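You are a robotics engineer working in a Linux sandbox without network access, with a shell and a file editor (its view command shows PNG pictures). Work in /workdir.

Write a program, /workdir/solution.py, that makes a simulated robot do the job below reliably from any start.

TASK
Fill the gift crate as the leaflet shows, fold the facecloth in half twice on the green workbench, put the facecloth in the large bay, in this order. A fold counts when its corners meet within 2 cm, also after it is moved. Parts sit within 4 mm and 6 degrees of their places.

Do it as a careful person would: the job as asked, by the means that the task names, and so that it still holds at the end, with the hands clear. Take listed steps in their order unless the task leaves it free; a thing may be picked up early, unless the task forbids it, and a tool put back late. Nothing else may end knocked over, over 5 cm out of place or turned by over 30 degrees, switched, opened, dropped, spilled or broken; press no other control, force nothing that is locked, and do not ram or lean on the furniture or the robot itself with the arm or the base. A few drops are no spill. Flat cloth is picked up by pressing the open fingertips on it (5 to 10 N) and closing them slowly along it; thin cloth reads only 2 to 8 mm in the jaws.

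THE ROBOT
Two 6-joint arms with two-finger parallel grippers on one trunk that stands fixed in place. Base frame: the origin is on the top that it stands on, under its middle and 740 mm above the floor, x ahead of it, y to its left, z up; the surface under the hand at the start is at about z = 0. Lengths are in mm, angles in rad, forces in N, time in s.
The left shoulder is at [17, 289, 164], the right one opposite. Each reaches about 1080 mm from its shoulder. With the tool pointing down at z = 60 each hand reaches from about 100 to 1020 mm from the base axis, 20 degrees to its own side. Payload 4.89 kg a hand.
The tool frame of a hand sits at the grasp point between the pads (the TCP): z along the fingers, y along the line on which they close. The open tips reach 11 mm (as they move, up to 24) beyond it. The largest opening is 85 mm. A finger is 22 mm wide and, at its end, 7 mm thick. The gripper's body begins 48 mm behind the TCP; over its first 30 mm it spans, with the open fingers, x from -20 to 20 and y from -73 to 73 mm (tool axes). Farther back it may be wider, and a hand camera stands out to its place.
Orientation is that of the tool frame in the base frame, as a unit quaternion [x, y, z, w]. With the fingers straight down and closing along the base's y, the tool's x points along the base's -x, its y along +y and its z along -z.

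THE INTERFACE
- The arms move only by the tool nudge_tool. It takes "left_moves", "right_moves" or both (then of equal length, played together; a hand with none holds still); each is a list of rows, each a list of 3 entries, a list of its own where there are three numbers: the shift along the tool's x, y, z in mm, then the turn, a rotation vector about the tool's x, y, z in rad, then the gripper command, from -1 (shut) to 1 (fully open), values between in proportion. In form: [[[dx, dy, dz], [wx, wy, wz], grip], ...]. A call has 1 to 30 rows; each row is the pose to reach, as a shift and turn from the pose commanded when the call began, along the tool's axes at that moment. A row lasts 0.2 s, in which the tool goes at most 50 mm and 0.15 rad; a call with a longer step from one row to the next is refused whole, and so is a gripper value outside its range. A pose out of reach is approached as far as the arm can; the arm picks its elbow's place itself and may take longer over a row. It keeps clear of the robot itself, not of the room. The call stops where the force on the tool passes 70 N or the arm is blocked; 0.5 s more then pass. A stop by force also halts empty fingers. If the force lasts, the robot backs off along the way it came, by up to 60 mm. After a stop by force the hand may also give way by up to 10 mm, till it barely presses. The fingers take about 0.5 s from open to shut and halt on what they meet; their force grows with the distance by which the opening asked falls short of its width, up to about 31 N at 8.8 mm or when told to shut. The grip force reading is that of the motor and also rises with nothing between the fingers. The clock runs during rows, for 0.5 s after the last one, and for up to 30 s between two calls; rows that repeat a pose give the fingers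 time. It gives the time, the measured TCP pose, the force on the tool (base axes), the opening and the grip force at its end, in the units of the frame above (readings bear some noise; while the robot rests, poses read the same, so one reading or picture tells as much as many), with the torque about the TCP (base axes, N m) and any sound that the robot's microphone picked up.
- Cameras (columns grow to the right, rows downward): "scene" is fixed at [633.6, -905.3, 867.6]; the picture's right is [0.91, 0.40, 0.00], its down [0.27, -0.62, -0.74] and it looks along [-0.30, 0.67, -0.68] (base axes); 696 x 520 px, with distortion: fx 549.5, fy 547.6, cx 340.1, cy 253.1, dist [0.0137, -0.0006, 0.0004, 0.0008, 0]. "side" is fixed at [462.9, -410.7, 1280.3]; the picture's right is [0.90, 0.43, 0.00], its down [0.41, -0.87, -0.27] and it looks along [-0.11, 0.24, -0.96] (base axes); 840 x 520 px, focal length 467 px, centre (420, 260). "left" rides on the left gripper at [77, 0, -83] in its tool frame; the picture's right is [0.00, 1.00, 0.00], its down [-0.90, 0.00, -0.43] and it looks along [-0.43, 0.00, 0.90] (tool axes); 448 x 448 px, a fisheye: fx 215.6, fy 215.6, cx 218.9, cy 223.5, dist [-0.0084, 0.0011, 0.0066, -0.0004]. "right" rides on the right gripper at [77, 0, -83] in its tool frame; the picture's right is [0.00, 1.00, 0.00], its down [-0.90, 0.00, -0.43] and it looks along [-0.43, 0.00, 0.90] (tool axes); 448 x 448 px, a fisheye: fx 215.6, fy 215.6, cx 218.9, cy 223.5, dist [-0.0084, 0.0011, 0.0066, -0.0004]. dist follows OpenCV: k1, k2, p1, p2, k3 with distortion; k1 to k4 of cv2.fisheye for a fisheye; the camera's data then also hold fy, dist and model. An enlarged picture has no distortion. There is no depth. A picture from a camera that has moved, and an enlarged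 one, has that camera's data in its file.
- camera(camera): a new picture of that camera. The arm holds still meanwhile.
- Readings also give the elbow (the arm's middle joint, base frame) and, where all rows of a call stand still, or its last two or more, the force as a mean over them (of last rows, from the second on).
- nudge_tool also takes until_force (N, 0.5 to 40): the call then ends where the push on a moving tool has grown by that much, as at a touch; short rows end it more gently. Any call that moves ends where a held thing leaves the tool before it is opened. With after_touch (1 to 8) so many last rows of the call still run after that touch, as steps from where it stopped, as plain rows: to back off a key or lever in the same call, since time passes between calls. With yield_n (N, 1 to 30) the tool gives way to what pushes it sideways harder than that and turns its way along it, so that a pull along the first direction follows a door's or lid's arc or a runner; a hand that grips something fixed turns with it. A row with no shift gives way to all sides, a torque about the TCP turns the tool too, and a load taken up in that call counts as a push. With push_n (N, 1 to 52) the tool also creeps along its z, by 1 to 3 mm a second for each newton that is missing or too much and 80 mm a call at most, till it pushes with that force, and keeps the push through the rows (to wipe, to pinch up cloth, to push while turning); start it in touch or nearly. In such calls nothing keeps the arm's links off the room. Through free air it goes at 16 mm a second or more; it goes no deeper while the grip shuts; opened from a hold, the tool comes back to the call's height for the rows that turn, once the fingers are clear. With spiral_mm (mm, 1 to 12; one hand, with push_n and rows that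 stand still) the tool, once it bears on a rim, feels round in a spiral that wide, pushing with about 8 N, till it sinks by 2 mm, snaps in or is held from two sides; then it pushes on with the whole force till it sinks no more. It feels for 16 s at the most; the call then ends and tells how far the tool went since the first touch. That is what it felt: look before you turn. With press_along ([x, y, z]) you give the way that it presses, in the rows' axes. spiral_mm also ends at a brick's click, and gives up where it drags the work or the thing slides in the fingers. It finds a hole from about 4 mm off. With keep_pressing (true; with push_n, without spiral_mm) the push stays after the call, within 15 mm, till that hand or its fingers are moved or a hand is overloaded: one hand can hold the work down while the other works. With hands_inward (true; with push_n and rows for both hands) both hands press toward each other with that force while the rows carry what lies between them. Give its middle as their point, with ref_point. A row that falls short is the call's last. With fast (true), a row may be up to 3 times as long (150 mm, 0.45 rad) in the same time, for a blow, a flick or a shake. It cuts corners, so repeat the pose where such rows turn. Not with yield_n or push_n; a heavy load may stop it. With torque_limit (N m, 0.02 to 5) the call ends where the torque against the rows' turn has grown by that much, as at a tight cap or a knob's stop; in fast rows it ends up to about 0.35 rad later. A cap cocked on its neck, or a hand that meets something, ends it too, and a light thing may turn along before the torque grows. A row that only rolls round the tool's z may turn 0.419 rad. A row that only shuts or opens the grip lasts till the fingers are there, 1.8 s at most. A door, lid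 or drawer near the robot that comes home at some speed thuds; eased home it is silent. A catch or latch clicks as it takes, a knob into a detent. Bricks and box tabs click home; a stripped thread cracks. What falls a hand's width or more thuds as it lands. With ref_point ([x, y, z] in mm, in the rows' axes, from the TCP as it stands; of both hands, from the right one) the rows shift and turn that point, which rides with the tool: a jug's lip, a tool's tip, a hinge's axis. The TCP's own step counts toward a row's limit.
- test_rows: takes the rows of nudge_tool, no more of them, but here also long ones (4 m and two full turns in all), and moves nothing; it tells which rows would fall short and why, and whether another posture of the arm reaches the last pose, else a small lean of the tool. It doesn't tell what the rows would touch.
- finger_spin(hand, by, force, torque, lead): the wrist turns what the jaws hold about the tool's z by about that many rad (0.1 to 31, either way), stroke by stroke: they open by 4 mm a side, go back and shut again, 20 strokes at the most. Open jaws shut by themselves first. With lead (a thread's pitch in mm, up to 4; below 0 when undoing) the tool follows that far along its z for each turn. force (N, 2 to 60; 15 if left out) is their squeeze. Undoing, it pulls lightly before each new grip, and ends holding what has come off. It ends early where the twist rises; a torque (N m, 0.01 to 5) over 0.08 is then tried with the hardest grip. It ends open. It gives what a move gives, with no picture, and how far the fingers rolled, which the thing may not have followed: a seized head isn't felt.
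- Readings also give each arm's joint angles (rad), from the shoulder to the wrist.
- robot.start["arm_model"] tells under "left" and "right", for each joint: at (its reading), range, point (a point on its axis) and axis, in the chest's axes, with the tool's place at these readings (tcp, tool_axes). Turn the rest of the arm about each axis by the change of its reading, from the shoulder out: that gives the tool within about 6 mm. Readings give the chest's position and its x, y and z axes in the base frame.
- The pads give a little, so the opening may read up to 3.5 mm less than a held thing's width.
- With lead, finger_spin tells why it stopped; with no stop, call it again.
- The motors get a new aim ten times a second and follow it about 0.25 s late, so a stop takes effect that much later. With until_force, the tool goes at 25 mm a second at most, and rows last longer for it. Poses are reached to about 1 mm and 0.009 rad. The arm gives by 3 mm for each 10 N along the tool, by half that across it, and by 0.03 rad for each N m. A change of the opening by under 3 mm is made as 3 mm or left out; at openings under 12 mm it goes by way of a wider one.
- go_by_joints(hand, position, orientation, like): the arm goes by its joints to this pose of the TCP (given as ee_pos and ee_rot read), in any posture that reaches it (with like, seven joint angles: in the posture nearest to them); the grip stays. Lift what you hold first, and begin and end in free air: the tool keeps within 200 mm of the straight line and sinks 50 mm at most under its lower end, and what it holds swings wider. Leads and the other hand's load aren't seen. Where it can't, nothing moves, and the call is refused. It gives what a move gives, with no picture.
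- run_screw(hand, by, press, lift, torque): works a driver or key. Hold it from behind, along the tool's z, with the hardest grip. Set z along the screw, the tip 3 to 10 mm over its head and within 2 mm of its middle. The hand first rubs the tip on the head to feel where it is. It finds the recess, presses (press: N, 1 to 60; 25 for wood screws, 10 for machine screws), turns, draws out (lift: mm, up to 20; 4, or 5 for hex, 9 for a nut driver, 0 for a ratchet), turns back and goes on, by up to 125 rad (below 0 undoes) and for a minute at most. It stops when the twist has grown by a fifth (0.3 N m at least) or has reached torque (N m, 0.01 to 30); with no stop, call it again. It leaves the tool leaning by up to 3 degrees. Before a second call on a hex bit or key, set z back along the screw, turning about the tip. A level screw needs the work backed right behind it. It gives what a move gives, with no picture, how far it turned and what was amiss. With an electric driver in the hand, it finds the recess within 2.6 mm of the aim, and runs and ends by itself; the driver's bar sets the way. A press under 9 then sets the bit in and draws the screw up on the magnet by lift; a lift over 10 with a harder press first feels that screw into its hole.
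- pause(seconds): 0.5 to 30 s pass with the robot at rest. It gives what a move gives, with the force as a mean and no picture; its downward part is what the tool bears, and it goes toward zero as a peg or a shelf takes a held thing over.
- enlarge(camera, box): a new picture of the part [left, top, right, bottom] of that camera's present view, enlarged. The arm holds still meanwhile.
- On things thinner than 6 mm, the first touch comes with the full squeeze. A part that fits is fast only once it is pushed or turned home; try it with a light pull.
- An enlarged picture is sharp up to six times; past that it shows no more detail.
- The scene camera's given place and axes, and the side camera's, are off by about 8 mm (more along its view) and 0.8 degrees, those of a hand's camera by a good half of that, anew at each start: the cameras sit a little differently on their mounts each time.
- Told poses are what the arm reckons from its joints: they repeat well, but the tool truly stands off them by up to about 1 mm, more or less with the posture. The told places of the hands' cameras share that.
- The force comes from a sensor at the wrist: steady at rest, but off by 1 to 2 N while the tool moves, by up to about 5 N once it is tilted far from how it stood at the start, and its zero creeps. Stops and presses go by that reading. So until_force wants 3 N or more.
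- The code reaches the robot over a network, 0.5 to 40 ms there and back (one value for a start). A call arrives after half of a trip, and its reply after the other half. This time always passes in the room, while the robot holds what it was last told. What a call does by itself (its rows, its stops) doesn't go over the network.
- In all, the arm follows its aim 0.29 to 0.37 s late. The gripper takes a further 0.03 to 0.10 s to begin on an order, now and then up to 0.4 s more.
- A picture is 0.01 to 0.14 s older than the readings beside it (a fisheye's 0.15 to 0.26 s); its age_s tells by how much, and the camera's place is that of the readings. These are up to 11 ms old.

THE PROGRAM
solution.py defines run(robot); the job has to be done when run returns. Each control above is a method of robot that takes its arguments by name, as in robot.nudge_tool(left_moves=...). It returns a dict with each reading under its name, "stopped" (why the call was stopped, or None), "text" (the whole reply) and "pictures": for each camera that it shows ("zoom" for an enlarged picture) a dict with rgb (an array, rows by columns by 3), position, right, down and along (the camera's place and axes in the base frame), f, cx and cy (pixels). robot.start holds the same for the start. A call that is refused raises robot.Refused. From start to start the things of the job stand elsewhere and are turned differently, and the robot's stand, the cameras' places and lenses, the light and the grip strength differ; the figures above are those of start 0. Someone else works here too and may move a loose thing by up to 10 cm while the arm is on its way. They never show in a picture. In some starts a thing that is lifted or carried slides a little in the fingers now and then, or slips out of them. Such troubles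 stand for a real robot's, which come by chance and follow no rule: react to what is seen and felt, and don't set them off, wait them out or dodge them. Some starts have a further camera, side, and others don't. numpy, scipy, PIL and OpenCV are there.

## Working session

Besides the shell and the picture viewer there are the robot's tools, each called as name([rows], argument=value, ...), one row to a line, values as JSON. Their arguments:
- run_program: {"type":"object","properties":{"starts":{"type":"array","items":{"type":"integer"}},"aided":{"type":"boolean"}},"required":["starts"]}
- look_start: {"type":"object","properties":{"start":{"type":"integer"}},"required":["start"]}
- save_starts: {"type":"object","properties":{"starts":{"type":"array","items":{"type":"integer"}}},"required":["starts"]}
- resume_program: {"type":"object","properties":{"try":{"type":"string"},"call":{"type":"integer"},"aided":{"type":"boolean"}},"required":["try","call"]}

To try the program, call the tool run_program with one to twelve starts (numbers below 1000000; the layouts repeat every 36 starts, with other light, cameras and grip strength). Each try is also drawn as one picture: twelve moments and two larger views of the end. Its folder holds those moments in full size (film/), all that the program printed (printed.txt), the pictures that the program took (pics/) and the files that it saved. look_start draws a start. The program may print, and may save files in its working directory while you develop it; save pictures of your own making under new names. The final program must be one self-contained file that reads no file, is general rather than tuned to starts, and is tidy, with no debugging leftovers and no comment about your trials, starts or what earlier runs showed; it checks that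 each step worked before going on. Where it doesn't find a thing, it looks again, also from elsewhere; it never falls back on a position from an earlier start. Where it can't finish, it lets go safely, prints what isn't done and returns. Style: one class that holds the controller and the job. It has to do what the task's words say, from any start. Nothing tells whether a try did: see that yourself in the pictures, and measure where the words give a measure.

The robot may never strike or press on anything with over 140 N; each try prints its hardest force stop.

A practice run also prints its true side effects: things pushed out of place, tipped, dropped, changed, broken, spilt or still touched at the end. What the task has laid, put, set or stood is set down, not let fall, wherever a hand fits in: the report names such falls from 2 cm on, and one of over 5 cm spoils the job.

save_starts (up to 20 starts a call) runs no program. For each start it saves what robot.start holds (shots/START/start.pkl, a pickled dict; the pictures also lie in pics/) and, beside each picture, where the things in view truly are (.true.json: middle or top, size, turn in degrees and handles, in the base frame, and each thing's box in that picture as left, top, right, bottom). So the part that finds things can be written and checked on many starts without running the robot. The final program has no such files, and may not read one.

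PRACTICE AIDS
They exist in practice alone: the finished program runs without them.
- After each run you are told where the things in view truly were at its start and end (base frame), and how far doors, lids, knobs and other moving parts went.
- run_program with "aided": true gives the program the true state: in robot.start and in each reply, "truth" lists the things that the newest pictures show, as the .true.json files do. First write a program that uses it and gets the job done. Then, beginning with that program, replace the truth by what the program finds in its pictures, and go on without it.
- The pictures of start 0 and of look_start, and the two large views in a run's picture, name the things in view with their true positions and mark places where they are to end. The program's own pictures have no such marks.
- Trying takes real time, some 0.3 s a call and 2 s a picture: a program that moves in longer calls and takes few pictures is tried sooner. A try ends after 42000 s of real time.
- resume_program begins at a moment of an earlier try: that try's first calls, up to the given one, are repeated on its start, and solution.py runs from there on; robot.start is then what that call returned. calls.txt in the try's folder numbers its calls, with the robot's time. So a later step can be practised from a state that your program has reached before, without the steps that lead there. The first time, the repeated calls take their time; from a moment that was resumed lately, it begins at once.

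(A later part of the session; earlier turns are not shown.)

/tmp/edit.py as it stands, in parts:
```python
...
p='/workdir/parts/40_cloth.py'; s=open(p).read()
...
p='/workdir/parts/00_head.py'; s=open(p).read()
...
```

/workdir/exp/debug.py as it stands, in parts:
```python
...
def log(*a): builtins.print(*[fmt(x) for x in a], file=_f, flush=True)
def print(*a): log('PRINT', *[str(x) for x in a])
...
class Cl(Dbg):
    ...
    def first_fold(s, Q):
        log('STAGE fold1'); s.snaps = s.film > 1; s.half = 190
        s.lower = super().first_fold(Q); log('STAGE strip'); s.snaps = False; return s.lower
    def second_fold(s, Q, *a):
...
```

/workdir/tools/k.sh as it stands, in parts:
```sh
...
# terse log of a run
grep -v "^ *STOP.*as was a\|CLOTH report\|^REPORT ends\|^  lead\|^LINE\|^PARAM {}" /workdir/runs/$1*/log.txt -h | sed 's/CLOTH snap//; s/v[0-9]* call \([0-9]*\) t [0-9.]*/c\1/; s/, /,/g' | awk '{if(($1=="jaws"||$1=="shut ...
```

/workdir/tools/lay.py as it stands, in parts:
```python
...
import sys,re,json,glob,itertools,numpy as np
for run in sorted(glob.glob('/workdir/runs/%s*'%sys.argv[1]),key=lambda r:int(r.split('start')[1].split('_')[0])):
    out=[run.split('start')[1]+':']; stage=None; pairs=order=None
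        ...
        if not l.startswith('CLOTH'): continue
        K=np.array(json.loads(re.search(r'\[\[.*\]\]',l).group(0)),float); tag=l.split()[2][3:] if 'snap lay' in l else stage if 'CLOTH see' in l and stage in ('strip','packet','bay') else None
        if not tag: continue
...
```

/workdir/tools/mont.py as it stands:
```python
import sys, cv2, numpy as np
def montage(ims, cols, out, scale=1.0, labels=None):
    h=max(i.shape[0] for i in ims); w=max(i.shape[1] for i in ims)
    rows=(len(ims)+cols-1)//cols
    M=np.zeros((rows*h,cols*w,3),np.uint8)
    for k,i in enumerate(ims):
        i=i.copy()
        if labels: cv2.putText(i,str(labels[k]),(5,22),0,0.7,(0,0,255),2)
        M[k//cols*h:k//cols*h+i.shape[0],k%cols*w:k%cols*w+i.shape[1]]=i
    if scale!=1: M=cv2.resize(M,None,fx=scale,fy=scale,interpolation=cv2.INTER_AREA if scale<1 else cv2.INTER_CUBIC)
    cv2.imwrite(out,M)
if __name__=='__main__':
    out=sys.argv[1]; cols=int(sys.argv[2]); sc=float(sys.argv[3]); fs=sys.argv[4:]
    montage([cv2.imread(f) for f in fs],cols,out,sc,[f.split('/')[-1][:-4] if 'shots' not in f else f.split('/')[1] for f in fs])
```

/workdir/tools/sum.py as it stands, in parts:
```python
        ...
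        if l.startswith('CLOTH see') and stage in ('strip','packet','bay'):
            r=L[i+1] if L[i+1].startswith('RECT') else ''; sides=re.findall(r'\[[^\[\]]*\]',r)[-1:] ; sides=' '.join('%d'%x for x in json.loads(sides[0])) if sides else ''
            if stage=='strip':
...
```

run_program(starts=[0,3,8,9,11,12,17,19,22,26,29,33], aided=true)

```text
start 0: the program ran to its end; ended at 289 s after 124 calls; force stops 0; side effects: none; picture: runs/052_start0/film.png
truly, at the start (base frame, mm): pine gift crate middle [515.0, -50.0, 20.0], turned 90.0 degrees; long divider middle [558.0, -242.0, 26.0], turned -179.0 degrees; short divider middle [599.0, -290.0, 26.0], turned 90.0 degrees; short divider middle [533.0, -290.0, 26.0], turned 90.0 degrees; short divider middle [467.0, -290.0, 26.0], turned 90.0 degrees; short divider middle [401.0, -290.0, 26.0], turned 90.0 degrees; pink serum bottle middle [607.0, -397.0, 50.0], turned -24.0 degrees; teal toner flask middle [308.0, -471.0, 48.0], turned 42.0 degrees; orange sun lotion bottle middle [299.0, -379.0, 43.0], turned -149.0 degrees; purple night cream jar middle [397.0, -500.0, 21.0], turned -3.0 degrees; blue cleanser bottle middle [550.0, -360.0, 47.0], turned 180.0 degrees; facecloth middle [432.0, 234.0, 25.0], its own corners [[378.0, 186.0, 3.0], [482.0, 209.0, 3.0], [506.0, 363.0, 3.0], [335.0, 197.0, 4.0]], 29% lying open; green workbench top [300.0, 30.0, 0.0], turned 90.0 degrees; large bay top [542.0, -50.0, 5.0], turned 90.0 degrees; board of gift parts middle [500.0, -330.0, 8.0], turned 90.0 degrees; gift set leaflet middle [212.0, -105.0, 133.0], turned 80.0 degrees
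truly, at the end (base frame, mm): pine gift crate middle [515.0, -50.0, 20.0], turned 90.0 degrees; long divider middle [558.0, -242.0, 26.0], turned -179.0 degrees; short divider middle [599.0, -290.0, 26.0], turned 90.0 degrees; short divider middle [533.0, -290.0, 26.0], turned 90.0 degrees; short divider middle [467.0, -290.0, 26.0], turned 90.0 degrees; short divider middle [401.0, -290.0, 26.0], turned 90.0 degrees; pink serum bottle middle [607.0, -397.0, 50.0], turned -24.0 degrees; teal toner flask middle [308.0, -471.0, 48.0], turned 42.0 degrees; orange sun lotion bottle middle [299.0, -379.0, 43.0], turned -149.0 degrees; purple night cream jar middle [397.0, -500.0, 21.0], turned -3.0 degrees; blue cleanser bottle middle [550.0, -360.0, 47.0], turned 180.0 degrees; facecloth middle [542.0, -47.0, 18.0], its own corners [[480.0, 40.0, 17.0], [485.0, 38.0, 12.0], [481.0, 24.0, 8.0], [488.0, 25.0, 32.0]], 27% lying open; green workbench top [300.0, 30.0, 0.0], turned 90.0 degrees; large bay top [542.0, -50.0, 5.0], turned 90.0 degrees; gift set leaflet middle [212.0, -105.0, 133.0], turned 80.0 degrees; board of gift parts middle [500.0, -330.0, 8.0], turned 90.0 degrees

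start 3: the program ran to its end; ended at 293 s after 124 calls; force stops 0; side effects: none; picture: runs/052_start3/film.png
truly, at the start (base frame, mm): pine gift crate middle [559.0, -109.0, 20.0], turned 86.0 degrees; long divider middle [550.0, -283.0, 26.0], turned 180.0 degrees; short divider middle [649.0, -340.0, 26.0], turned 90.0 degrees; short divider middle [583.0, -340.0, 26.0], turned 90.0 degrees; short divider middle [517.0, -340.0, 26.0], turned 90.0 degrees; short divider middle [451.0, -340.0, 26.0], turned 90.0 degrees; pink serum bottle middle [384.0, -299.0, 42.0], turned -180.0 degrees; teal toner flask middle [415.0, -533.0, 48.0], turned 8.0 degrees; orange sun lotion bottle middle [718.0, -316.0, 43.0], turned 166.0 degrees; purple night cream jar middle [629.0, -552.0, 28.0], turned -175.0 degrees; blue cleanser bottle middle [600.0, -410.0, 47.0], turned -180.0 degrees; facecloth middle [523.0, 285.0, 25.0], its own corners [[519.0, 210.0, 3.0], [574.0, 295.0, 3.0], [490.0, 437.0, 3.0], [495.0, 206.0, 3.0]], 29% lying open; green workbench top [350.0, -20.0, 0.0], turned 90.0 degrees; large bay top [586.0, -111.0, 5.0], turned 86.0 degrees; board of gift parts middle [550.0, -380.0, 8.0], turned 90.0 degrees; gift set leaflet middle [222.0, -118.0, 133.0], turned 82.0 degrees
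truly, at the end (base frame, mm): pine gift crate middle [559.0, -109.0, 20.0], turned 86.0 degrees; long divider middle [550.0, -283.0, 26.0], turned 180.0 degrees; short divider middle [649.0, -340.0, 26.0], turned 90.0 degrees; short divider middle [583.0, -340.0, 26.0], turned 90.0 degrees; short divider middle [517.0, -340.0, 26.0], turned 90.0 degrees; short divider middle [451.0, -340.0, 26.0], turned 90.0 degrees; pink serum bottle middle [384.0, -299.0, 42.0], turned -180.0 degrees; teal toner flask middle [415.0, -533.0, 48.0], turned 8.0 degrees; orange sun lotion bottle middle [718.0, -316.0, 43.0], turned 166.0 degrees; purple night cream jar middle [629.0, -552.0, 28.0], turned -175.0 degrees; blue cleanser bottle middle [600.0, -410.0, 47.0], turned -180.0 degrees; facecloth middle [588.0, -99.0, 19.0], its own corners [[585.0, -29.0, 22.0], [533.0, -21.0, 16.0], [526.0, -24.0, 8.0], [531.0, -27.0, 31.0]], 24% lying open; green workbench top [350.0, -20.0, 0.0], turned 90.0 degrees; large bay top [586.0, -111.0, 5.0], turned 86.0 degrees; board of gift parts middle [550.0, -380.0, 8.0], turned 90.0 degrees; gift set leaflet middle [222.0, -118.0, 133.0], turned 82.0 degrees

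start 8: the program ran to its end; ended at 188 s after 74 calls; force stops 0; side effects: none; picture: runs/052_start8/film.png
truly, at the start (base frame, mm): pine gift crate middle [563.0, -36.0, 20.0], turned 83.0 degrees; long divider middle [550.0, -233.0, 26.0], turned 180.0 degrees; short divider middle [649.0, -290.0, 26.0], turned 90.0 degrees; short divider middle [583.0, -290.0, 26.0], turned 90.0 degrees; short divider middle [517.0, -290.0, 26.0], turned 90.0 degrees; short divider middle [451.0, -290.0, 26.0], turned 90.0 degrees; pink serum bottle middle [583.0, -492.0, 42.0], turned -23.0 degrees; teal toner flask middle [331.0, -470.0, 48.0], turned 88.0 degrees; orange sun lotion bottle middle [682.0, -504.0, 43.0], turned -155.0 degrees; purple night cream jar middle [719.0, -374.0, 28.0], turned -167.0 degrees; blue cleanser bottle middle [600.0, -360.0, 47.0], turned -180.0 degrees; facecloth middle [465.0, 332.0, 26.0], its own corners [[434.0, 271.0, 3.0], [517.0, 334.0, 3.0], [495.0, 487.0, 3.0], [417.0, 268.0, 3.0]], 30% lying open; green workbench top [350.0, 30.0, 0.0], turned 90.0 degrees; large bay top [590.0, -39.0, 5.0], turned 83.0 degrees; board of gift parts middle [550.0, -330.0, 8.0], turned 90.0 degrees; gift set leaflet middle [212.0, -115.0, 133.0], turned 86.0 degrees
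truly, at the end (base frame, mm): pine gift crate middle [563.0, -36.0, 20.0], turned 83.0 degrees; long divider middle [550.0, -233.0, 26.0], turned 180.0 degrees; short divider middle [649.0, -290.0, 26.0], turned 90.0 degrees; short divider middle [583.0, -290.0, 26.0], turned 90.0 degrees; short divider middle [517.0, -290.0, 26.0], turned 90.0 degrees; short divider middle [451.0, -290.0, 26.0], turned 90.0 degrees; pink serum bottle middle [583.0, -492.0, 42.0], turned -23.0 degrees; teal toner flask middle [331.0, -470.0, 48.0], turned 88.0 degrees; orange sun lotion bottle middle [682.0, -504.0, 43.0], turned -155.0 degrees; purple night cream jar middle [719.0, -374.0, 28.0], turned -167.0 degrees; blue cleanser bottle middle [600.0, -360.0, 47.0], turned -180.0 degrees; facecloth middle [446.0, 267.0, 5.0], its own corners [[363.0, 135.0, 9.0], [413.0, 419.0, 9.0], [610.0, 390.0, 4.0], [552.0, 101.0, 10.0]], 82% lying open; green workbench top [350.0, 30.0, 0.0], turned 90.0 degrees; large bay top [590.0, -39.0, 5.0], turned 83.0 degrees; board of gift parts middle [550.0, -330.0, 8.0], turned 90.0 degrees

start 9: the program ran to its end; ended at 287 s after 126 calls; force stops 0; side effects: none; picture: runs/052_start9/film.png
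truly, at the start (base frame, mm): pine gift crate middle [501.0, 2.0, 20.0], turned 93.0 degrees; long divider middle [485.0, -146.0, 13.0], turned 3.0 degrees; short divider middle [601.0, -235.0, 26.0], turned 91.0 degrees; short divider middle [535.0, -235.0, 26.0], turned 91.0 degrees; short divider middle [469.0, -236.0, 26.0], turned 91.0 degrees; short divider middle [403.0, -236.0, 26.0], turned 91.0 degrees; pink serum bottle middle [399.0, -454.0, 42.0], turned -111.0 degrees; teal toner flask middle [269.0, -316.0, 48.0], turned -173.0 degrees; orange sun lotion bottle middle [520.0, -465.0, 43.0], turned 135.0 degrees; purple night cream jar middle [630.0, -435.0, 28.0], turned 115.0 degrees; blue cleanser bottle middle [553.0, -305.0, 47.0], turned -179.0 degrees; facecloth middle [430.0, 373.0, 23.0], its own corners [[376.0, 327.0, 3.0], [478.0, 349.0, 3.0], [503.0, 503.0, 3.0], [316.0, 351.0, 3.0]], 32% lying open; green workbench top [300.0, 80.0, 0.0], turned 90.0 degrees; large bay top [528.0, 4.0, 5.0], turned 93.0 degrees; board of gift parts middle [502.0, -275.0, 8.0], turned 91.0 degrees; gift set leaflet middle [198.0, -50.0, 133.0], turned 93.0 degrees
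truly, at the end (base frame, mm): pine gift crate middle [501.0, 2.0, 20.0], turned 93.0 degrees; long divider middle [485.0, -146.0, 13.0], turned 3.0 degrees; short divider middle [601.0, -235.0, 26.0], turned 91.0 degrees; short divider middle [535.0, -235.0, 26.0], turned 91.0 degrees; short divider middle [469.0, -236.0, 26.0], turned 91.0 degrees; short divider middle [403.0, -236.0, 26.0], turned 91.0 degrees; pink serum bottle middle [399.0, -454.0, 42.0], turned -111.0 degrees; teal toner flask middle [269.0, -316.0, 48.0], turned -173.0 degrees; orange sun lotion bottle middle [520.0, -465.0, 43.0], turned 135.0 degrees; purple night cream jar middle [630.0, -435.0, 28.0], turned 115.0 degrees; blue cleanser bottle middle [553.0, -305.0, 47.0], turned -179.0 degrees; facecloth middle [531.0, 19.0, 19.0], its own corners [[452.0, 81.0, 14.0], [482.0, 80.0, 14.0], [446.0, 82.0, 8.0], [451.0, 85.0, 31.0]], 26% lying open; green workbench top [300.0, 80.0, 0.0], turned 90.0 degrees; large bay top [528.0, 4.0, 5.0], turned 93.0 degrees; gift set leaflet middle [198.0, -50.0, 133.0], turned 93.0 degrees; board of gift parts middle [502.0, -275.0, 8.0], turned 91.0 degrees

start 11: the program ran to its end; ended at 330 s after 142 calls; force stops 0; side effects: none; picture: runs/052_start11/film.png
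truly, at the start (base frame, mm): pine gift crate middle [510.0, -93.0, 20.0], turned 95.0 degrees; long divider middle [500.0, -283.0, 26.0], turned 180.0 degrees; short divider middle [599.0, -340.0, 26.0], turned 90.0 degrees; short divider middle [533.0, -340.0, 26.0], turned 90.0 degrees; short divider middle [467.0, -340.0, 26.0], turned 90.0 degrees; short divider middle [401.0, -340.0, 26.0], turned 90.0 degrees; pink serum bottle middle [658.0, -358.0, 42.0], turned -135.0 degrees; teal toner flask middle [465.0, -574.0, 20.0], turned 0.0 degrees; orange sun lotion bottle middle [287.0, -401.0, 20.0], turned -86.0 degrees; purple night cream jar middle [374.0, -485.0, 36.0], turned 116.0 degrees; blue cleanser bottle middle [550.0, -410.0, 47.0], turned -180.0 degrees; facecloth middle [451.0, 310.0, 26.0], its own corners [[427.0, 243.0, 3.0], [502.0, 316.0, 3.0], [451.0, 466.0, 3.0], [414.0, 241.0, 3.0]], 28% lying open; green workbench top [300.0, -20.0, 0.0], turned 90.0 degrees; large bay top [537.0, -91.0, 5.0], turned 95.0 degrees; board of gift parts middle [500.0, -380.0, 8.0], turned 90.0 degrees; gift set leaflet middle [188.0, -118.0, 133.0], turned 96.0 degrees
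truly, at the end (base frame, mm): pine gift crate middle [510.0, -93.0, 20.0], turned 95.0 degrees; long divider middle [500.0, -283.0, 26.0], turned 180.0 degrees; short divider middle [599.0, -340.0, 26.0], turned 90.0 degrees; short divider middle [533.0, -340.0, 26.0], turned 90.0 degrees; short divider middle [467.0, -340.0, 26.0], turned 90.0 degrees; short divider middle [401.0, -340.0, 26.0], turned 90.0 degrees; pink serum bottle middle [658.0, -358.0, 42.0], turned -135.0 degrees; teal toner flask middle [465.0, -574.0, 20.0], turned 0.0 degrees; orange sun lotion bottle middle [287.0, -401.0, 20.0], turned -86.0 degrees; purple night cream jar middle [374.0, -485.0, 36.0], turned 116.0 degrees; blue cleanser bottle middle [550.0, -410.0, 47.0], turned -180.0 degrees; facecloth middle [540.0, -83.0, 18.0], its own corners [[460.0, -12.0, 10.0], [483.0, -14.0, 12.0], [465.0, -23.0, 8.0], [461.0, -20.0, 26.0]], 27% lying open; green workbench top [300.0, -20.0, 0.0], turned 90.0 degrees; large bay top [537.0, -91.0, 5.0], turned 95.0 degrees; board of gift parts middle [500.0, -380.0, 8.0], turned 90.0 degrees; gift set leaflet middle [193.0, -120.0, 133.0], turned 95.0 degrees

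start 12: the program ran to its end; ended at 394 s after 164 calls; force stops 0; side effects: none; picture: runs/052_start12/film.png
truly, at the start (base frame, mm): pine gift crate middle [494.0, -37.0, 20.0], turned 90.0 degrees; long divider middle [666.0, -150.0, 18.0], turned 87.0 degrees; short divider middle [599.0, -290.0, 26.0], turned 90.0 degrees; short divider middle [533.0, -290.0, 26.0], turned 90.0 degrees; short divider middle [467.0, -290.0, 26.0], turned 90.0 degrees; short divider middle [401.0, -290.0, 26.0], turned 90.0 degrees; pink serum bottle middle [271.0, -334.0, 42.0], turned -158.0 degrees; teal toner flask middle [483.0, -362.0, 56.0], turned -149.0 degrees; orange sun lotion bottle middle [497.0, -503.0, 43.0], turned 52.0 degrees; purple night cream jar middle [222.0, -421.0, 28.0], turned -55.0 degrees; blue cleanser bottle middle [550.0, -360.0, 47.0], turned -180.0 degrees; facecloth middle [453.0, 342.0, 25.0], its own corners [[407.0, 288.0, 3.0], [499.0, 324.0, 3.0], [508.0, 479.0, 3.0], [377.0, 290.0, 3.0]], 28% lying open; green workbench top [300.0, 30.0, 0.0], turned 90.0 degrees; large bay top [521.0, -37.0, 5.0], turned 90.0 degrees; board of gift parts middle [500.0, -330.0, 8.0], turned 90.0 degrees; gift set leaflet middle [197.0, -71.0, 133.0], turned 88.0 degrees
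truly, at the end (base frame, mm): pine gift crate middle [494.0, -37.0, 20.0], turned 90.0 degrees; long divider middle [666.0, -150.0, 18.0], turned 87.0 degrees; short divider middle [599.0, -290.0, 26.0], turned 90.0 degrees; short divider middle [533.0, -290.0, 26.0], turned 90.0 degrees; short divider middle [467.0, -290.0, 26.0], turned 90.0 degrees; short divider middle [401.0, -290.0, 26.0], turned 90.0 degrees; pink serum bottle middle [271.0, -334.0, 42.0], turned -158.0 degrees; teal toner flask middle [483.0, -362.0, 56.0], turned -149.0 degrees; orange sun lotion bottle middle [497.0, -503.0, 43.0], turned 52.0 degrees; purple night cream jar middle [222.0, -421.0, 28.0], turned -55.0 degrees; blue cleanser bottle middle [550.0, -360.0, 47.0], turned -180.0 degrees; facecloth middle [524.0, -33.0, 18.0], its own corners [[460.0, 47.0, 18.0], [466.0, 41.0, 14.0], [454.0, 42.0, 8.0], [456.0, 31.0, 30.0]], 26% lying open; green workbench top [300.0, 30.0, 0.0], turned 90.0 degrees; large bay top [521.0, -37.0, 5.0], turned 90.0 degrees; gift set leaflet middle [197.0, -71.0, 133.0], turned 88.0 degrees; board of gift parts middle [500.0, -330.0, 8.0], turned 90.0 degrees

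start 17: the program ran to its end; ended at 335 s after 144 calls; force stops 0; side effects: none; picture: runs/052_start17/film.png
truly, at the start (base frame, mm): pine gift crate middle [562.0, -142.0, 20.0], turned 87.0 degrees; long divider middle [476.0, -608.0, 18.0], turned 162.0 degrees; short divider middle [649.0, -390.0, 26.0], turned 90.0 degrees; short divider middle [583.0, -390.0, 26.0], turned 90.0 degrees; short divider middle [517.0, -390.0, 26.0], turned 90.0 degrees; short divider middle [451.0, -390.0, 26.0], turned 90.0 degrees; pink serum bottle middle [319.0, -455.0, 42.0], turned 150.0 degrees; teal toner flask middle [669.0, -625.0, 48.0], turned -161.0 degrees; orange sun lotion bottle middle [658.0, -450.0, 51.0], turned -174.0 degrees; purple night cream jar middle [500.0, -460.0, 36.0], turned 180.0 degrees; blue cleanser bottle middle [600.0, -460.0, 47.0], turned 180.0 degrees; facecloth middle [530.0, 206.0, 24.0], its own corners [[522.0, 131.0, 3.0], [588.0, 218.0, 3.0], [510.0, 361.0, 3.0], [496.0, 124.0, 3.0]], 30% lying open; green workbench top [350.0, -70.0, 0.0], turned 90.0 degrees; large bay top [589.0, -143.0, 5.0], turned 87.0 degrees; board of gift parts middle [550.0, -430.0, 8.0], turned 90.0 degrees; gift set leaflet middle [268.0, -194.0, 133.0], turned 93.0 degrees
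truly, at the end (base frame, mm): pine gift crate middle [562.0, -142.0, 20.0], turned 87.0 degrees; long divider middle [476.0, -608.0, 18.0], turned 162.0 degrees; short divider middle [649.0, -390.0, 26.0], turned 90.0 degrees; short divider middle [583.0, -390.0, 26.0], turned 90.0 degrees; short divider middle [517.0, -390.0, 26.0], turned 90.0 degrees; short divider middle [451.0, -390.0, 26.0], turned 90.0 degrees; pink serum bottle middle [319.0, -455.0, 42.0], turned 150.0 degrees; teal toner flask middle [669.0, -625.0, 48.0], turned -161.0 degrees; orange sun lotion bottle middle [658.0, -450.0, 51.0], turned -174.0 degrees; purple night cream jar middle [500.0, -460.0, 36.0], turned 180.0 degrees; blue cleanser bottle middle [600.0, -460.0, 47.0], turned 180.0 degrees; facecloth middle [597.0, -139.0, 20.0], its own corners [[644.0, -94.0, 19.0], [542.0, -62.0, 14.0], [534.0, -71.0, 8.0], [533.0, -65.0, 22.0]], 25% lying open; green workbench top [350.0, -70.0, 0.0], turned 90.0 degrees; large bay top [589.0, -143.0, 5.0], turned 87.0 degrees; gift set leaflet middle [268.0, -194.0, 133.0], turned 93.0 degrees; board of gift parts middle [550.0, -430.0, 8.0], turned 90.0 degrees

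start 19: the program ran to its end; ended at 264 s after 110 calls; force stops 0; side effects: none; picture: runs/052_start19/film.png
truly, at the start (base frame, mm): pine gift crate middle [561.0, -7.0, 20.0], turned 93.0 degrees; long divider middle [550.0, -183.0, 26.0], turned 180.0 degrees; short divider middle [649.0, -240.0, 26.0], turned 90.0 degrees; short divider middle [583.0, -240.0, 26.0], turned 90.0 degrees; short divider middle [517.0, -240.0, 26.0], turned 90.0 degrees; short divider middle [451.0, -240.0, 26.0], turned 90.0 degrees; pink serum bottle middle [427.0, -447.0, 42.0], turned -153.0 degrees; teal toner flask middle [709.0, -332.0, 48.0], turned -52.0 degrees; orange sun lotion bottle middle [484.0, -299.0, 51.0], turned -90.0 degrees; purple night cream jar middle [363.0, -337.0, 28.0], turned 17.0 degrees; blue cleanser bottle middle [600.0, -310.0, 47.0], turned 180.0 degrees; facecloth middle [465.0, 292.0, 24.0], its own corners [[436.0, 232.0, 3.0], [515.0, 288.0, 3.0], [500.0, 444.0, 3.0], [422.0, 233.0, 3.0]], 31% lying open; green workbench top [350.0, 80.0, 0.0], turned 90.0 degrees; large bay top [588.0, -5.0, 5.0], turned 93.0 degrees; board of gift parts middle [550.0, -280.0, 8.0], turned 90.0 degrees; gift set leaflet middle [251.0, -19.0, 133.0], turned 93.0 degrees
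truly, at the end (base frame, mm): pine gift crate middle [561.0, -7.0, 20.0], turned 93.0 degrees; long divider middle [550.0, -183.0, 26.0], turned 180.0 degrees; short divider middle [649.0, -240.0, 26.0], turned 90.0 degrees; short divider middle [583.0, -240.0, 26.0], turned 90.0 degrees; short divider middle [517.0, -240.0, 26.0], turned 90.0 degrees; short divider middle [451.0, -240.0, 26.0], turned 90.0 degrees; pink serum bottle middle [427.0, -447.0, 42.0], turned -153.0 degrees; teal toner flask middle [709.0, -332.0, 48.0], turned -52.0 degrees; orange sun lotion bottle middle [484.0, -299.0, 51.0], turned -90.0 degrees; purple night cream jar middle [363.0, -337.0, 28.0], turned 17.0 degrees; blue cleanser bottle middle [600.0, -310.0, 47.0], turned 180.0 degrees; facecloth middle [387.0, 350.0, 12.0], its own corners [[291.0, 309.0, 13.0], [287.0, 323.0, 8.0], [296.0, 308.0, 3.0], [306.0, 322.0, 26.0]], 27% lying open; green workbench top [350.0, 80.0, 0.0], turned 90.0 degrees; large bay top [588.0, -5.0, 5.0], turned 93.0 degrees; gift set leaflet middle [252.0, -21.0, 133.0], turned 93.0 degrees

start 22: the program ran to its end; ended at 323 s after 141 calls; force stops 0; side effects: none; picture: runs/052_start22/film.png
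truly, at the start (base frame, mm): pine gift crate middle [540.0, -60.0, 20.0], turned 90.0 degrees; long divider middle [550.0, -233.0, 26.0], turned 180.0 degrees; short divider middle [649.0, -290.0, 26.0], turned 90.0 degrees; short divider middle [583.0, -290.0, 26.0], turned 90.0 degrees; short divider middle [517.0, -290.0, 26.0], turned 90.0 degrees; short divider middle [451.0, -290.0, 26.0], turned 90.0 degrees; pink serum bottle middle [374.0, -372.0, 42.0], turned -8.0 degrees; teal toner flask middle [532.0, -525.0, 48.0], turned 14.0 degrees; orange sun lotion bottle middle [637.0, -492.0, 43.0], turned -173.0 degrees; purple night cream jar middle [361.0, -504.0, 28.0], turned 62.0 degrees; blue cleanser bottle middle [600.0, -360.0, 47.0], turned -180.0 degrees; facecloth middle [436.0, 255.0, 26.0], its own corners [[393.0, 203.0, 5.0], [486.0, 247.0, 3.0], [484.0, 405.0, 3.0], [382.0, 199.0, 3.0]], 28% lying open; green workbench top [350.0, 30.0, 0.0], turned 90.0 degrees; large bay top [567.0, -60.0, 5.0], turned 90.0 degrees; board of gift parts middle [550.0, -330.0, 8.0], turned 90.0 degrees; gift set leaflet middle [223.0, -109.0, 133.0], turned 83.0 degrees
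truly, at the end (base frame, mm): pine gift crate middle [540.0, -60.0, 20.0], turned 90.0 degrees; long divider middle [550.0, -233.0, 26.0], turned 180.0 degrees; short divider middle [649.0, -290.0, 26.0], turned 90.0 degrees; short divider middle [583.0, -290.0, 26.0], turned 90.0 degrees; short divider middle [517.0, -290.0, 26.0], turned 90.0 degrees; short divider middle [451.0, -290.0, 26.0], turned 90.0 degrees; pink serum bottle middle [374.0, -372.0, 42.0], turned -8.0 degrees; teal toner flask middle [532.0, -525.0, 48.0], turned 14.0 degrees; orange sun lotion bottle middle [637.0, -492.0, 43.0], turned -173.0 degrees; purple night cream jar middle [361.0, -504.0, 28.0], turned 62.0 degrees; blue cleanser bottle middle [600.0, -360.0, 47.0], turned -180.0 degrees; facecloth middle [564.0, -57.0, 18.0], its own corners [[484.0, 13.0, 13.0], [504.0, 19.0, 13.0], [497.0, 3.0, 8.0], [498.0, 17.0, 32.0]], 27% lying open; green workbench top [350.0, 30.0, 0.0], turned 90.0 degrees; large bay top [567.0, -60.0, 5.0], turned 90.0 degrees; board of gift parts middle [550.0, -330.0, 8.0], turned 90.0 degrees; gift set leaflet middle [223.0, -109.0, 133.0], turned 83.0 degrees

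start 26: the program ran to its end; ended at 333 s after 140 calls; force stops 0; side effects: none; picture: runs/052_start26/film.png
truly, at the start (base frame, mm): pine gift crate middle [550.0, -95.0, 20.0], turned 92.0 degrees; long divider middle [550.0, -283.0, 26.0], turned 180.0 degrees; short divider middle [649.0, -340.0, 26.0], turned 90.0 degrees; short divider middle [583.0, -340.0, 26.0], turned 90.0 degrees; short divider middle [517.0, -340.0, 26.0], turned 90.0 degrees; short divider middle [451.0, -340.0, 26.0], turned 90.0 degrees; pink serum bottle middle [516.0, -440.0, 50.0], turned 169.0 degrees; teal toner flask middle [301.0, -380.0, 48.0], turned -17.0 degrees; orange sun lotion bottle middle [722.0, -501.0, 43.0], turned 134.0 degrees; purple night cream jar middle [367.0, -533.0, 28.0], turned -29.0 degrees; blue cleanser bottle middle [600.0, -410.0, 47.0], turned -180.0 degrees; facecloth middle [504.0, 291.0, 25.0], its own corners [[474.0, 231.0, 4.0], [553.0, 287.0, 3.0], [535.0, 448.0, 3.0], [453.0, 223.0, 3.0]], 30% lying open; green workbench top [350.0, -20.0, 0.0], turned 90.0 degrees; large bay top [577.0, -94.0, 5.0], turned 92.0 degrees; board of gift parts middle [550.0, -380.0, 8.0], turned 90.0 degrees; gift set leaflet middle [249.0, -118.0, 133.0], turned 82.0 degrees
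truly, at the end (base frame, mm): pine gift crate middle [550.0, -95.0, 20.0], turned 92.0 degrees; long divider middle [550.0, -283.0, 26.0], turned 180.0 degrees; short divider middle [649.0, -340.0, 26.0], turned 90.0 degrees; short divider middle [583.0, -340.0, 26.0], turned 90.0 degrees; short divider middle [517.0, -340.0, 26.0], turned 90.0 degrees; short divider middle [451.0, -340.0, 26.0], turned 90.0 degrees; pink serum bottle middle [516.0, -440.0, 50.0], turned 169.0 degrees; teal toner flask middle [301.0, -380.0, 48.0], turned -17.0 degrees; orange sun lotion bottle middle [722.0, -501.0, 43.0], turned 134.0 degrees; purple night cream jar middle [367.0, -533.0, 28.0], turned -29.0 degrees; blue cleanser bottle middle [600.0, -410.0, 47.0], turned -180.0 degrees; facecloth middle [578.0, -83.0, 18.0], its own corners [[505.0, -3.0, 11.0], [516.0, -19.0, 14.0], [504.0, -18.0, 8.0], [500.0, -22.0, 25.0]], 27% lying open; green workbench top [350.0, -20.0, 0.0], turned 90.0 degrees; large bay top [577.0, -94.0, 5.0], turned 92.0 degrees; gift set leaflet middle [249.0, -118.0, 133.0], turned 82.0 degrees; board of gift parts middle [550.0, -380.0, 8.0], turned 90.0 degrees

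start 29: the program ran to its end; ended at 463 s after 196 calls; force stops 0; side effects: none; picture: runs/052_start29/film.png
truly, at the start (base frame, mm): pine gift crate middle [556.0, -88.0, 20.0], turned 84.0 degrees; long divider middle [550.0, -283.0, 26.0], turned 180.0 degrees; short divider middle [649.0, -340.0, 26.0], turned 90.0 degrees; short divider middle [583.0, -340.0, 26.0], turned 90.0 degrees; short divider middle [517.0, -340.0, 26.0], turned 90.0 degrees; short divider middle [451.0, -340.0, 26.0], turned 90.0 degrees; pink serum bottle middle [374.0, -519.0, 42.0], turned -11.0 degrees; teal toner flask middle [589.0, -569.0, 20.0], turned 4.0 degrees; orange sun lotion bottle middle [653.0, -568.0, 43.0], turned 71.0 degrees; purple night cream jar middle [395.0, -373.0, 32.0], turned 30.0 degrees; blue cleanser bottle middle [600.0, -410.0, 47.0], turned -180.0 degrees; facecloth middle [565.0, 250.0, 25.0], its own corners [[554.0, 180.0, 3.0], [614.0, 262.0, 3.0], [563.0, 403.0, 3.0], [536.0, 177.0, 3.0]], 29% lying open; green workbench top [350.0, -20.0, 0.0], turned 90.0 degrees; large bay top [583.0, -91.0, 5.0], turned 84.0 degrees; board of gift parts middle [550.0, -380.0, 8.0], turned 90.0 degrees; gift set leaflet middle [221.0, -127.0, 133.0], turned 96.0 degrees
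truly, at the end (base frame, mm): pine gift crate middle [556.0, -88.0, 20.0], turned 84.0 degrees; long divider middle [550.0, -283.0, 26.0], turned 180.0 degrees; short divider middle [649.0, -340.0, 26.0], turned 90.0 degrees; short divider middle [583.0, -340.0, 26.0], turned 90.0 degrees; short divider middle [517.0, -340.0, 26.0], turned 90.0 degrees; short divider middle [451.0, -340.0, 26.0], turned 90.0 degrees; pink serum bottle middle [374.0, -519.0, 42.0], turned -11.0 degrees; teal toner flask middle [589.0, -569.0, 20.0], turned 4.0 degrees; orange sun lotion bottle middle [653.0, -568.0, 43.0], turned 71.0 degrees; purple night cream jar middle [395.0, -373.0, 32.0], turned 30.0 degrees; blue cleanser bottle middle [600.0, -410.0, 47.0], turned -180.0 degrees; facecloth middle [586.0, -79.0, 19.0], its own corners [[518.0, -4.0, 14.0], [539.0, -5.0, 14.0], [519.0, -2.0, 8.0], [526.0, -4.0, 25.0]], 24% lying open; green workbench top [350.0, -20.0, 0.0], turned 90.0 degrees; large bay top [583.0, -91.0, 5.0], turned 84.0 degrees; board of gift parts middle [550.0, -380.0, 8.0], turned 90.0 degrees; gift set leaflet middle [221.0, -127.0, 133.0], turned 96.0 degrees

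start 33: the program ran to its end; ended at 315 s after 137 calls; force stops 0; side effects: none; picture: runs/052_start33/film.png
truly, at the start (base frame, mm): pine gift crate middle [564.0, -85.0, 20.0], turned 94.0 degrees; long divider middle [721.0, -461.0, 18.0], turned 86.0 degrees; short divider middle [649.0, -340.0, 26.0], turned 90.0 degrees; short divider middle [583.0, -340.0, 26.0], turned 90.0 degrees; short divider middle [517.0, -340.0, 26.0], turned 90.0 degrees; short divider middle [451.0, -340.0, 26.0], turned 90.0 degrees; pink serum bottle middle [506.0, -555.0, 42.0], turned -118.0 degrees; teal toner flask middle [322.0, -396.0, 48.0], turned 30.0 degrees; orange sun lotion bottle middle [664.0, -557.0, 43.0], turned -74.0 degrees; purple night cream jar middle [574.0, -543.0, 28.0], turned -12.0 degrees; blue cleanser bottle middle [600.0, -410.0, 47.0], turned -180.0 degrees; facecloth middle [531.0, 223.0, 25.0], its own corners [[498.0, 165.0, 3.0], [581.0, 219.0, 3.0], [560.0, 377.0, 3.0], [482.0, 161.0, 3.0]], 29% lying open; green workbench top [350.0, -20.0, 0.0], turned 90.0 degrees; large bay top [591.0, -83.0, 5.0], turned 94.0 degrees; board of gift parts middle [550.0, -380.0, 8.0], turned 90.0 degrees; gift set leaflet middle [239.0, -128.0, 133.0], turned 100.0 degrees
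truly, at the end (base frame, mm): pine gift crate middle [564.0, -85.0, 20.0], turned 94.0 degrees; long divider middle [721.0, -461.0, 18.0], turned 86.0 degrees; short divider middle [649.0, -340.0, 26.0], turned 90.0 degrees; short divider middle [583.0, -340.0, 26.0], turned 90.0 degrees; short divider middle [517.0, -340.0, 26.0], turned 90.0 degrees; short divider middle [451.0, -340.0, 26.0], turned 90.0 degrees; pink serum bottle middle [506.0, -555.0, 42.0], turned -118.0 degrees; teal toner flask middle [322.0, -396.0, 48.0], turned 30.0 degrees; orange sun lotion bottle middle [664.0, -557.0, 43.0], turned -74.0 degrees; purple night cream jar middle [574.0, -543.0, 28.0], turned -12.0 degrees; blue cleanser bottle middle [600.0, -410.0, 47.0], turned -180.0 degrees; facecloth middle [591.0, -71.0, 18.0], its own corners [[512.0, -11.0, 18.0], [522.0, 0.0, 14.0], [516.0, -10.0, 8.0], [516.0, -8.0, 30.0]], 26% lying open; green workbench top [350.0, -20.0, 0.0], turned 90.0 degrees; large bay top [591.0, -83.0, 5.0], turned 94.0 degrees; board of gift parts middle [550.0, -380.0, 8.0], turned 90.0 degrees; gift set leaflet middle [239.0, -128.0, 133.0], turned 100.0 degrees
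```

```bash
cd /workdir; python3 tools/sum.py 052
```

```text
0:  0.28 0.75 
   T-B (13,17) (1,14) [290 141 296 140] | packet (-13,2) (-16,12) (-2,-7) MAX 23 [141 150 137 144] | bay (-14,-3) (-12,3) (1,-5) MAX 17 [146 149 138 143] t288.8
3:  0.28 0.73 
   T-B (-50,12) (-50,16) [124 297 138 286] | packet (-17,-5) (-11,-3) (0,46) MAX 53 [150 134 129 139] | bay (-3,-6) (-6,-1) (-4,52) MAX 59 [141 133 135 129] t293.3
8:  0.29 0.76 0.81 !PRINT the hands cannot take the facecloth where it lies !PRINT the hands cannot take the facecloth where it lies !PRINT the hands cannot take the facecloth where it lies !PRINT the hands cannot take the facecloth where it lies !RuntimeError: no strip t188.4
9: reach1:33,flap1:45 0.31 0.85 
   T-B (-6,14) (-31,7) [290 143 293 155] | packet (-5,-31) (6,-32) (3,-27) MAX 32 [141 145 158 148] | bay (3,-35) (6,-30) (2,-29) MAX 36 [140 141 149 135] t287.3
11:  0.28 0.74 
   T-B (3,14) (-17,11) [293 135 301 147] | packet (-11,-18) (-16,-20) (0,-23) MAX 26 [140 152 147 149] !LEAFLET MOVED [188.0, -118.0, 133.0] [193.0, -120.0, 133.0] | bay (-7,-18) (-4,-22) (3,-22) MAX 23 [141 147 143 143] t330.0
12: reach1:33,flap1:45 0.28 0.51 0.65 0.78 
   T-B (0,9) (-11,10) [298 143 300 136] | packet (-9,-11) (-16,-6) (4,-7) MAX 21 [140 154 144 144] | bay (1,-11) (-9,-10) (6,-5) MAX 16 [141 146 142 137] t394.2
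17:  0.3 0.81 
   T-B (-73,1) (-62,1) [286 130 296 143] | packet (-9,-2) (-11,-1) (-8,110) MAX 113 [126 143 139 147] | bay (-9,-7) (-3,-8) (-26,103) MAX 114 [126 138 137 148] t334.5
19:  0.29 0.74 
   T-B (7,16) (-9,13) [304 130 296 136] | packet (-14,-10) (-17,6) (-9,-11) MAX 19 [145 148 143 143] !RuntimeError: the left arm was stopped: it cannot get there t264.2
22: reach1:33,flap1:45 0.27 0.76 
   T-B (17,24) (-13,16) [308 130 301 136] | packet (-16,-12) (-2,0) (-7,-20) MAX 22 [141 144 145 145] | bay (-16,-6) (-2,-5) (-6,-19) MAX 20 [143 141 141 143] t322.5
26:  0.29 0.76 
   T-B (2,9) (-14,8) [292 142 299 145] | packet (-6,-15) (-8,-11) (18,-9) MAX 27 [137 160 142 152] | bay (1,-11) (-2,-16) (16,-10) MAX 19 [139 151 140 143] t332.6
29: reach1:33,flap1:45 0.28 0.65 0.69 0.58 0.79 
   T-B (7,20) (-14,12) [303 136 302 136] | packet (-12,-14) (-2,-7) (-1,-19) MAX 19 [141 146 147 148] | bay (1,-20) (0,-13) (0,-21) MAX 21 [143 137 141 136] t463.1
33:  0.28 0.69 
   T-B (10,21) (-8,10) [305 136 299 136] | packet (-10,-9) (0,1) (-3,-7) MAX 14 [148 143 147 144] | bay (-9,-6) (-7,-6) (-10,-10) MAX 14 [145 139 142 141] t315.0
```

```bash
cd /workdir
cat > tools/f1.py <<'EOF'
# f1.py run : fold-1 details in the frame of the true lower hem (along near->far, out = beyond the hem)
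import sys,re,json,glob,numpy as np
def arrs(l): return [np.array(json.loads(x)) for x in re.findall(r'\[\[.*?\]\]',l)]
for run in sorted(glob.glob('/workdir/runs/%s*'%sys.argv[1]),key=lambda r:int(r.split('start')[1].split('_')[0])):
    L=open(run+'/log.txt').read().split('\n')
    for i1 in [i for i,l in enumerate(L) if l.startswith('STAGE strip')]:
        i0=max(i for i,l in enumerate(L[:i1]) if l.startswith('STAGE fold1')); seg=L[i0:i1]
        K=arrs(next(l for l in L[i1:] if l.startswith('CLOTH see')))[0].astype(float)
        k=max(range(4),key=lambda k:K[k,2]+K[(k+1)%4,2]-1000*(np.linalg.norm(K[k]-K[(k+1)%4])<200)); pairs=sorted([(k,(k-1)%4),((k+1)%4,(k+2)%4)],key=lambda p:K[p[1],0])
        B=K[[p[1] for p in pairs]]; al=(B[1]-B[0])*[1,1,0]; al/=np.linalg.norm(al); out=np.cross(al,[0,0,1]); f=lambda v:'(%d,%d)'%(round(v[:2]@al[:2]),round(v[:2]@out[:2]))
        R=[l for l in seg if l.startswith('REPORT ends')]; o=[run.split('start')[1]+':','n%d'%len(R)]
        for l in R[-2:]:
            x=json.loads('['+l[12:].replace('None','null').replace(']] [',']], [')+']'); o.append('meas '+' '.join(f(np.array(e)+d-b) if d else 'None' for e,d,b in zip(x[0],x[1],B)))
        leads=[l for l in seg if l.startswith('  lead')]; v=[json.loads(x) for x in re.findall(r'\[[^\[\]]*\]',leads[-2])]; gaps=re.findall(r'\] ([0-9.]+)',leads[-2])
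        o.append('| hand '+' '.join(f(np.array(h[:3])-b) for h,b in zip((v[0],v[2]),B))+' gap '+'/'.join(gaps)+' lean %.1f/%.1f'%tuple(np.hypot(*h[3:5]) for h in (v[0],v[2])))
        for l in seg:
            if l.startswith('CLOTH snap lead') or l.startswith('CLOTH snap open'): H=arrs(l)[0]; o.append(l.split()[2]+' '+' '.join(f(H[p[0]]-K[p[1]])+'z%d'%H[p[0],2] for p in pairs))
        o.append('| T '+' '.join(f(K[t]-K[b])+'z%d'%K[t,2] for t,b in pairs)); print(*o)
EOF
python3 tools/f1.py 052; rm -f view/a.png; python3 tools/mont.py view/a.png 8 0.42 $(for s in 0 3 9 11 12 17 22 33; do ls runs/052_start$s/hand*.jpg | sed -n 3,6p; done)
```

```text
0: n3 meas (1,-5) (1,3) meas (0,-1) None | hand (16,-50) (-31,-43) gap 6.5/4.4 lean 0.1/0.0 lead (-11,-59)z25 (-9,-45)z11 open (-9,-65)z24 (-16,-56)z15 | T (-14,1)z8 (-18,13)z15
3: n3 meas (1,-3) (6,-6) meas (1,-2) (6,-6) | hand (12,-53) (-27,-56) gap 6.8/4.4 lean 0.0/0.0 lead (-7,-68)z15 (-9,-57)z15 open (-15,-68)z17 (-14,-71)z15 | T (-17,-50)z25 (-13,-51)z14
9: n3 meas (-2,-3) (0,-1) meas (1,-3) (0,0) | hand (12,-48) (-33,-45) gap 2.4/5.6 lean 0.0/0.0 lead (-3,-48)z27 (-10,-49)z15 open (-4,-34)z19 (-17,-37)z46 | T (-5,-31)z10 (-14,-7)z18
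11: n3 meas (2,0) (1,-2) meas (2,-1) (2,-3) | hand (13,-51) (-31,-53) gap 4.4/6.0 lean 0.0/0.0 lead (-10,-57)z20 (-11,-55)z17 open (-6,-40)z40 (-44,-51)z59 | T (-11,-18)z14 (-15,4)z14
12: n3 meas (0,1) (2,-2) meas (1,1) (3,-3) | hand (11,-44) (-30,-48) gap 6.0/5.6 lean 0.0/0.0 lead (-14,-50)z16 (-8,-62)z14 open (-5,-31)z40 (-25,-62)z28 | T (-10,-11)z13 (-9,1)z18
17: n3 meas (4,9) (11,-21) meas (4,10) (12,-21) | hand (12,-41) (-28,-67) gap 5.9/6.2 lean 0.0/0.0 lead (-7,-57)z12 (-8,-72)z15 open (-8,-71)z14 (-8,-65)z15 | T (-9,-62)z21 (-10,-72)z19
19: n3 meas (-1,-4) (-4,1) meas (-1,-1) (-3,2) | hand (11,-51) (-35,-48) gap 5.2/6.3 lean 0.0/0.0 lead (-13,-61)z17 (-13,-50)z20 open (-6,-42)z45 (-39,-48)z62 | T (-13,-10)z13 (-17,7)z10
22: n3 meas (-1,1) (-4,3) meas (1,2) (-2,4) | hand (12,-43) (-35,-41) gap 4.5/4.5 lean 0.0/0.0 lead (-12,-52)z14 (-15,-42)z19 open (-12,-34)z39 (-34,-55)z17 | T (-16,-13)z15 (-24,18)z12
26: n3 meas (3,-3) (-1,1) meas (2,-2) (1,2) | hand (14,-52) (-32,-50) gap 4.6/4.6 lean 0.0/0.0 lead (-11,-57)z20 (-10,-53)z16 open (-1,-41)z42 (-21,-63)z19 | T (-8,-15)z14 (-10,2)z14
29: n3 meas (1,1) (0,-1) meas (1,2) (0,-3) | hand (11,-44) (-34,-48) gap 4.2/6.1 lean 0.0/0.0 lead (-5,-44)z43 (-14,-49)z15 open (-7,-30)z38 (-34,-52)z50 | T (-12,-15)z8 (-21,7)z14
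33: n3 meas (3,-8) (-1,3) meas (3,-1) (-2,0) | hand (14,-50) (-34,-50) gap 6.4/3.9 lean 0.0/0.0 lead (-7,-53)z17 (-12,-52)z15 open (0,-47)z43 (-31,-64)z18 | T (-11,-8)z9 (-22,10)z13
```

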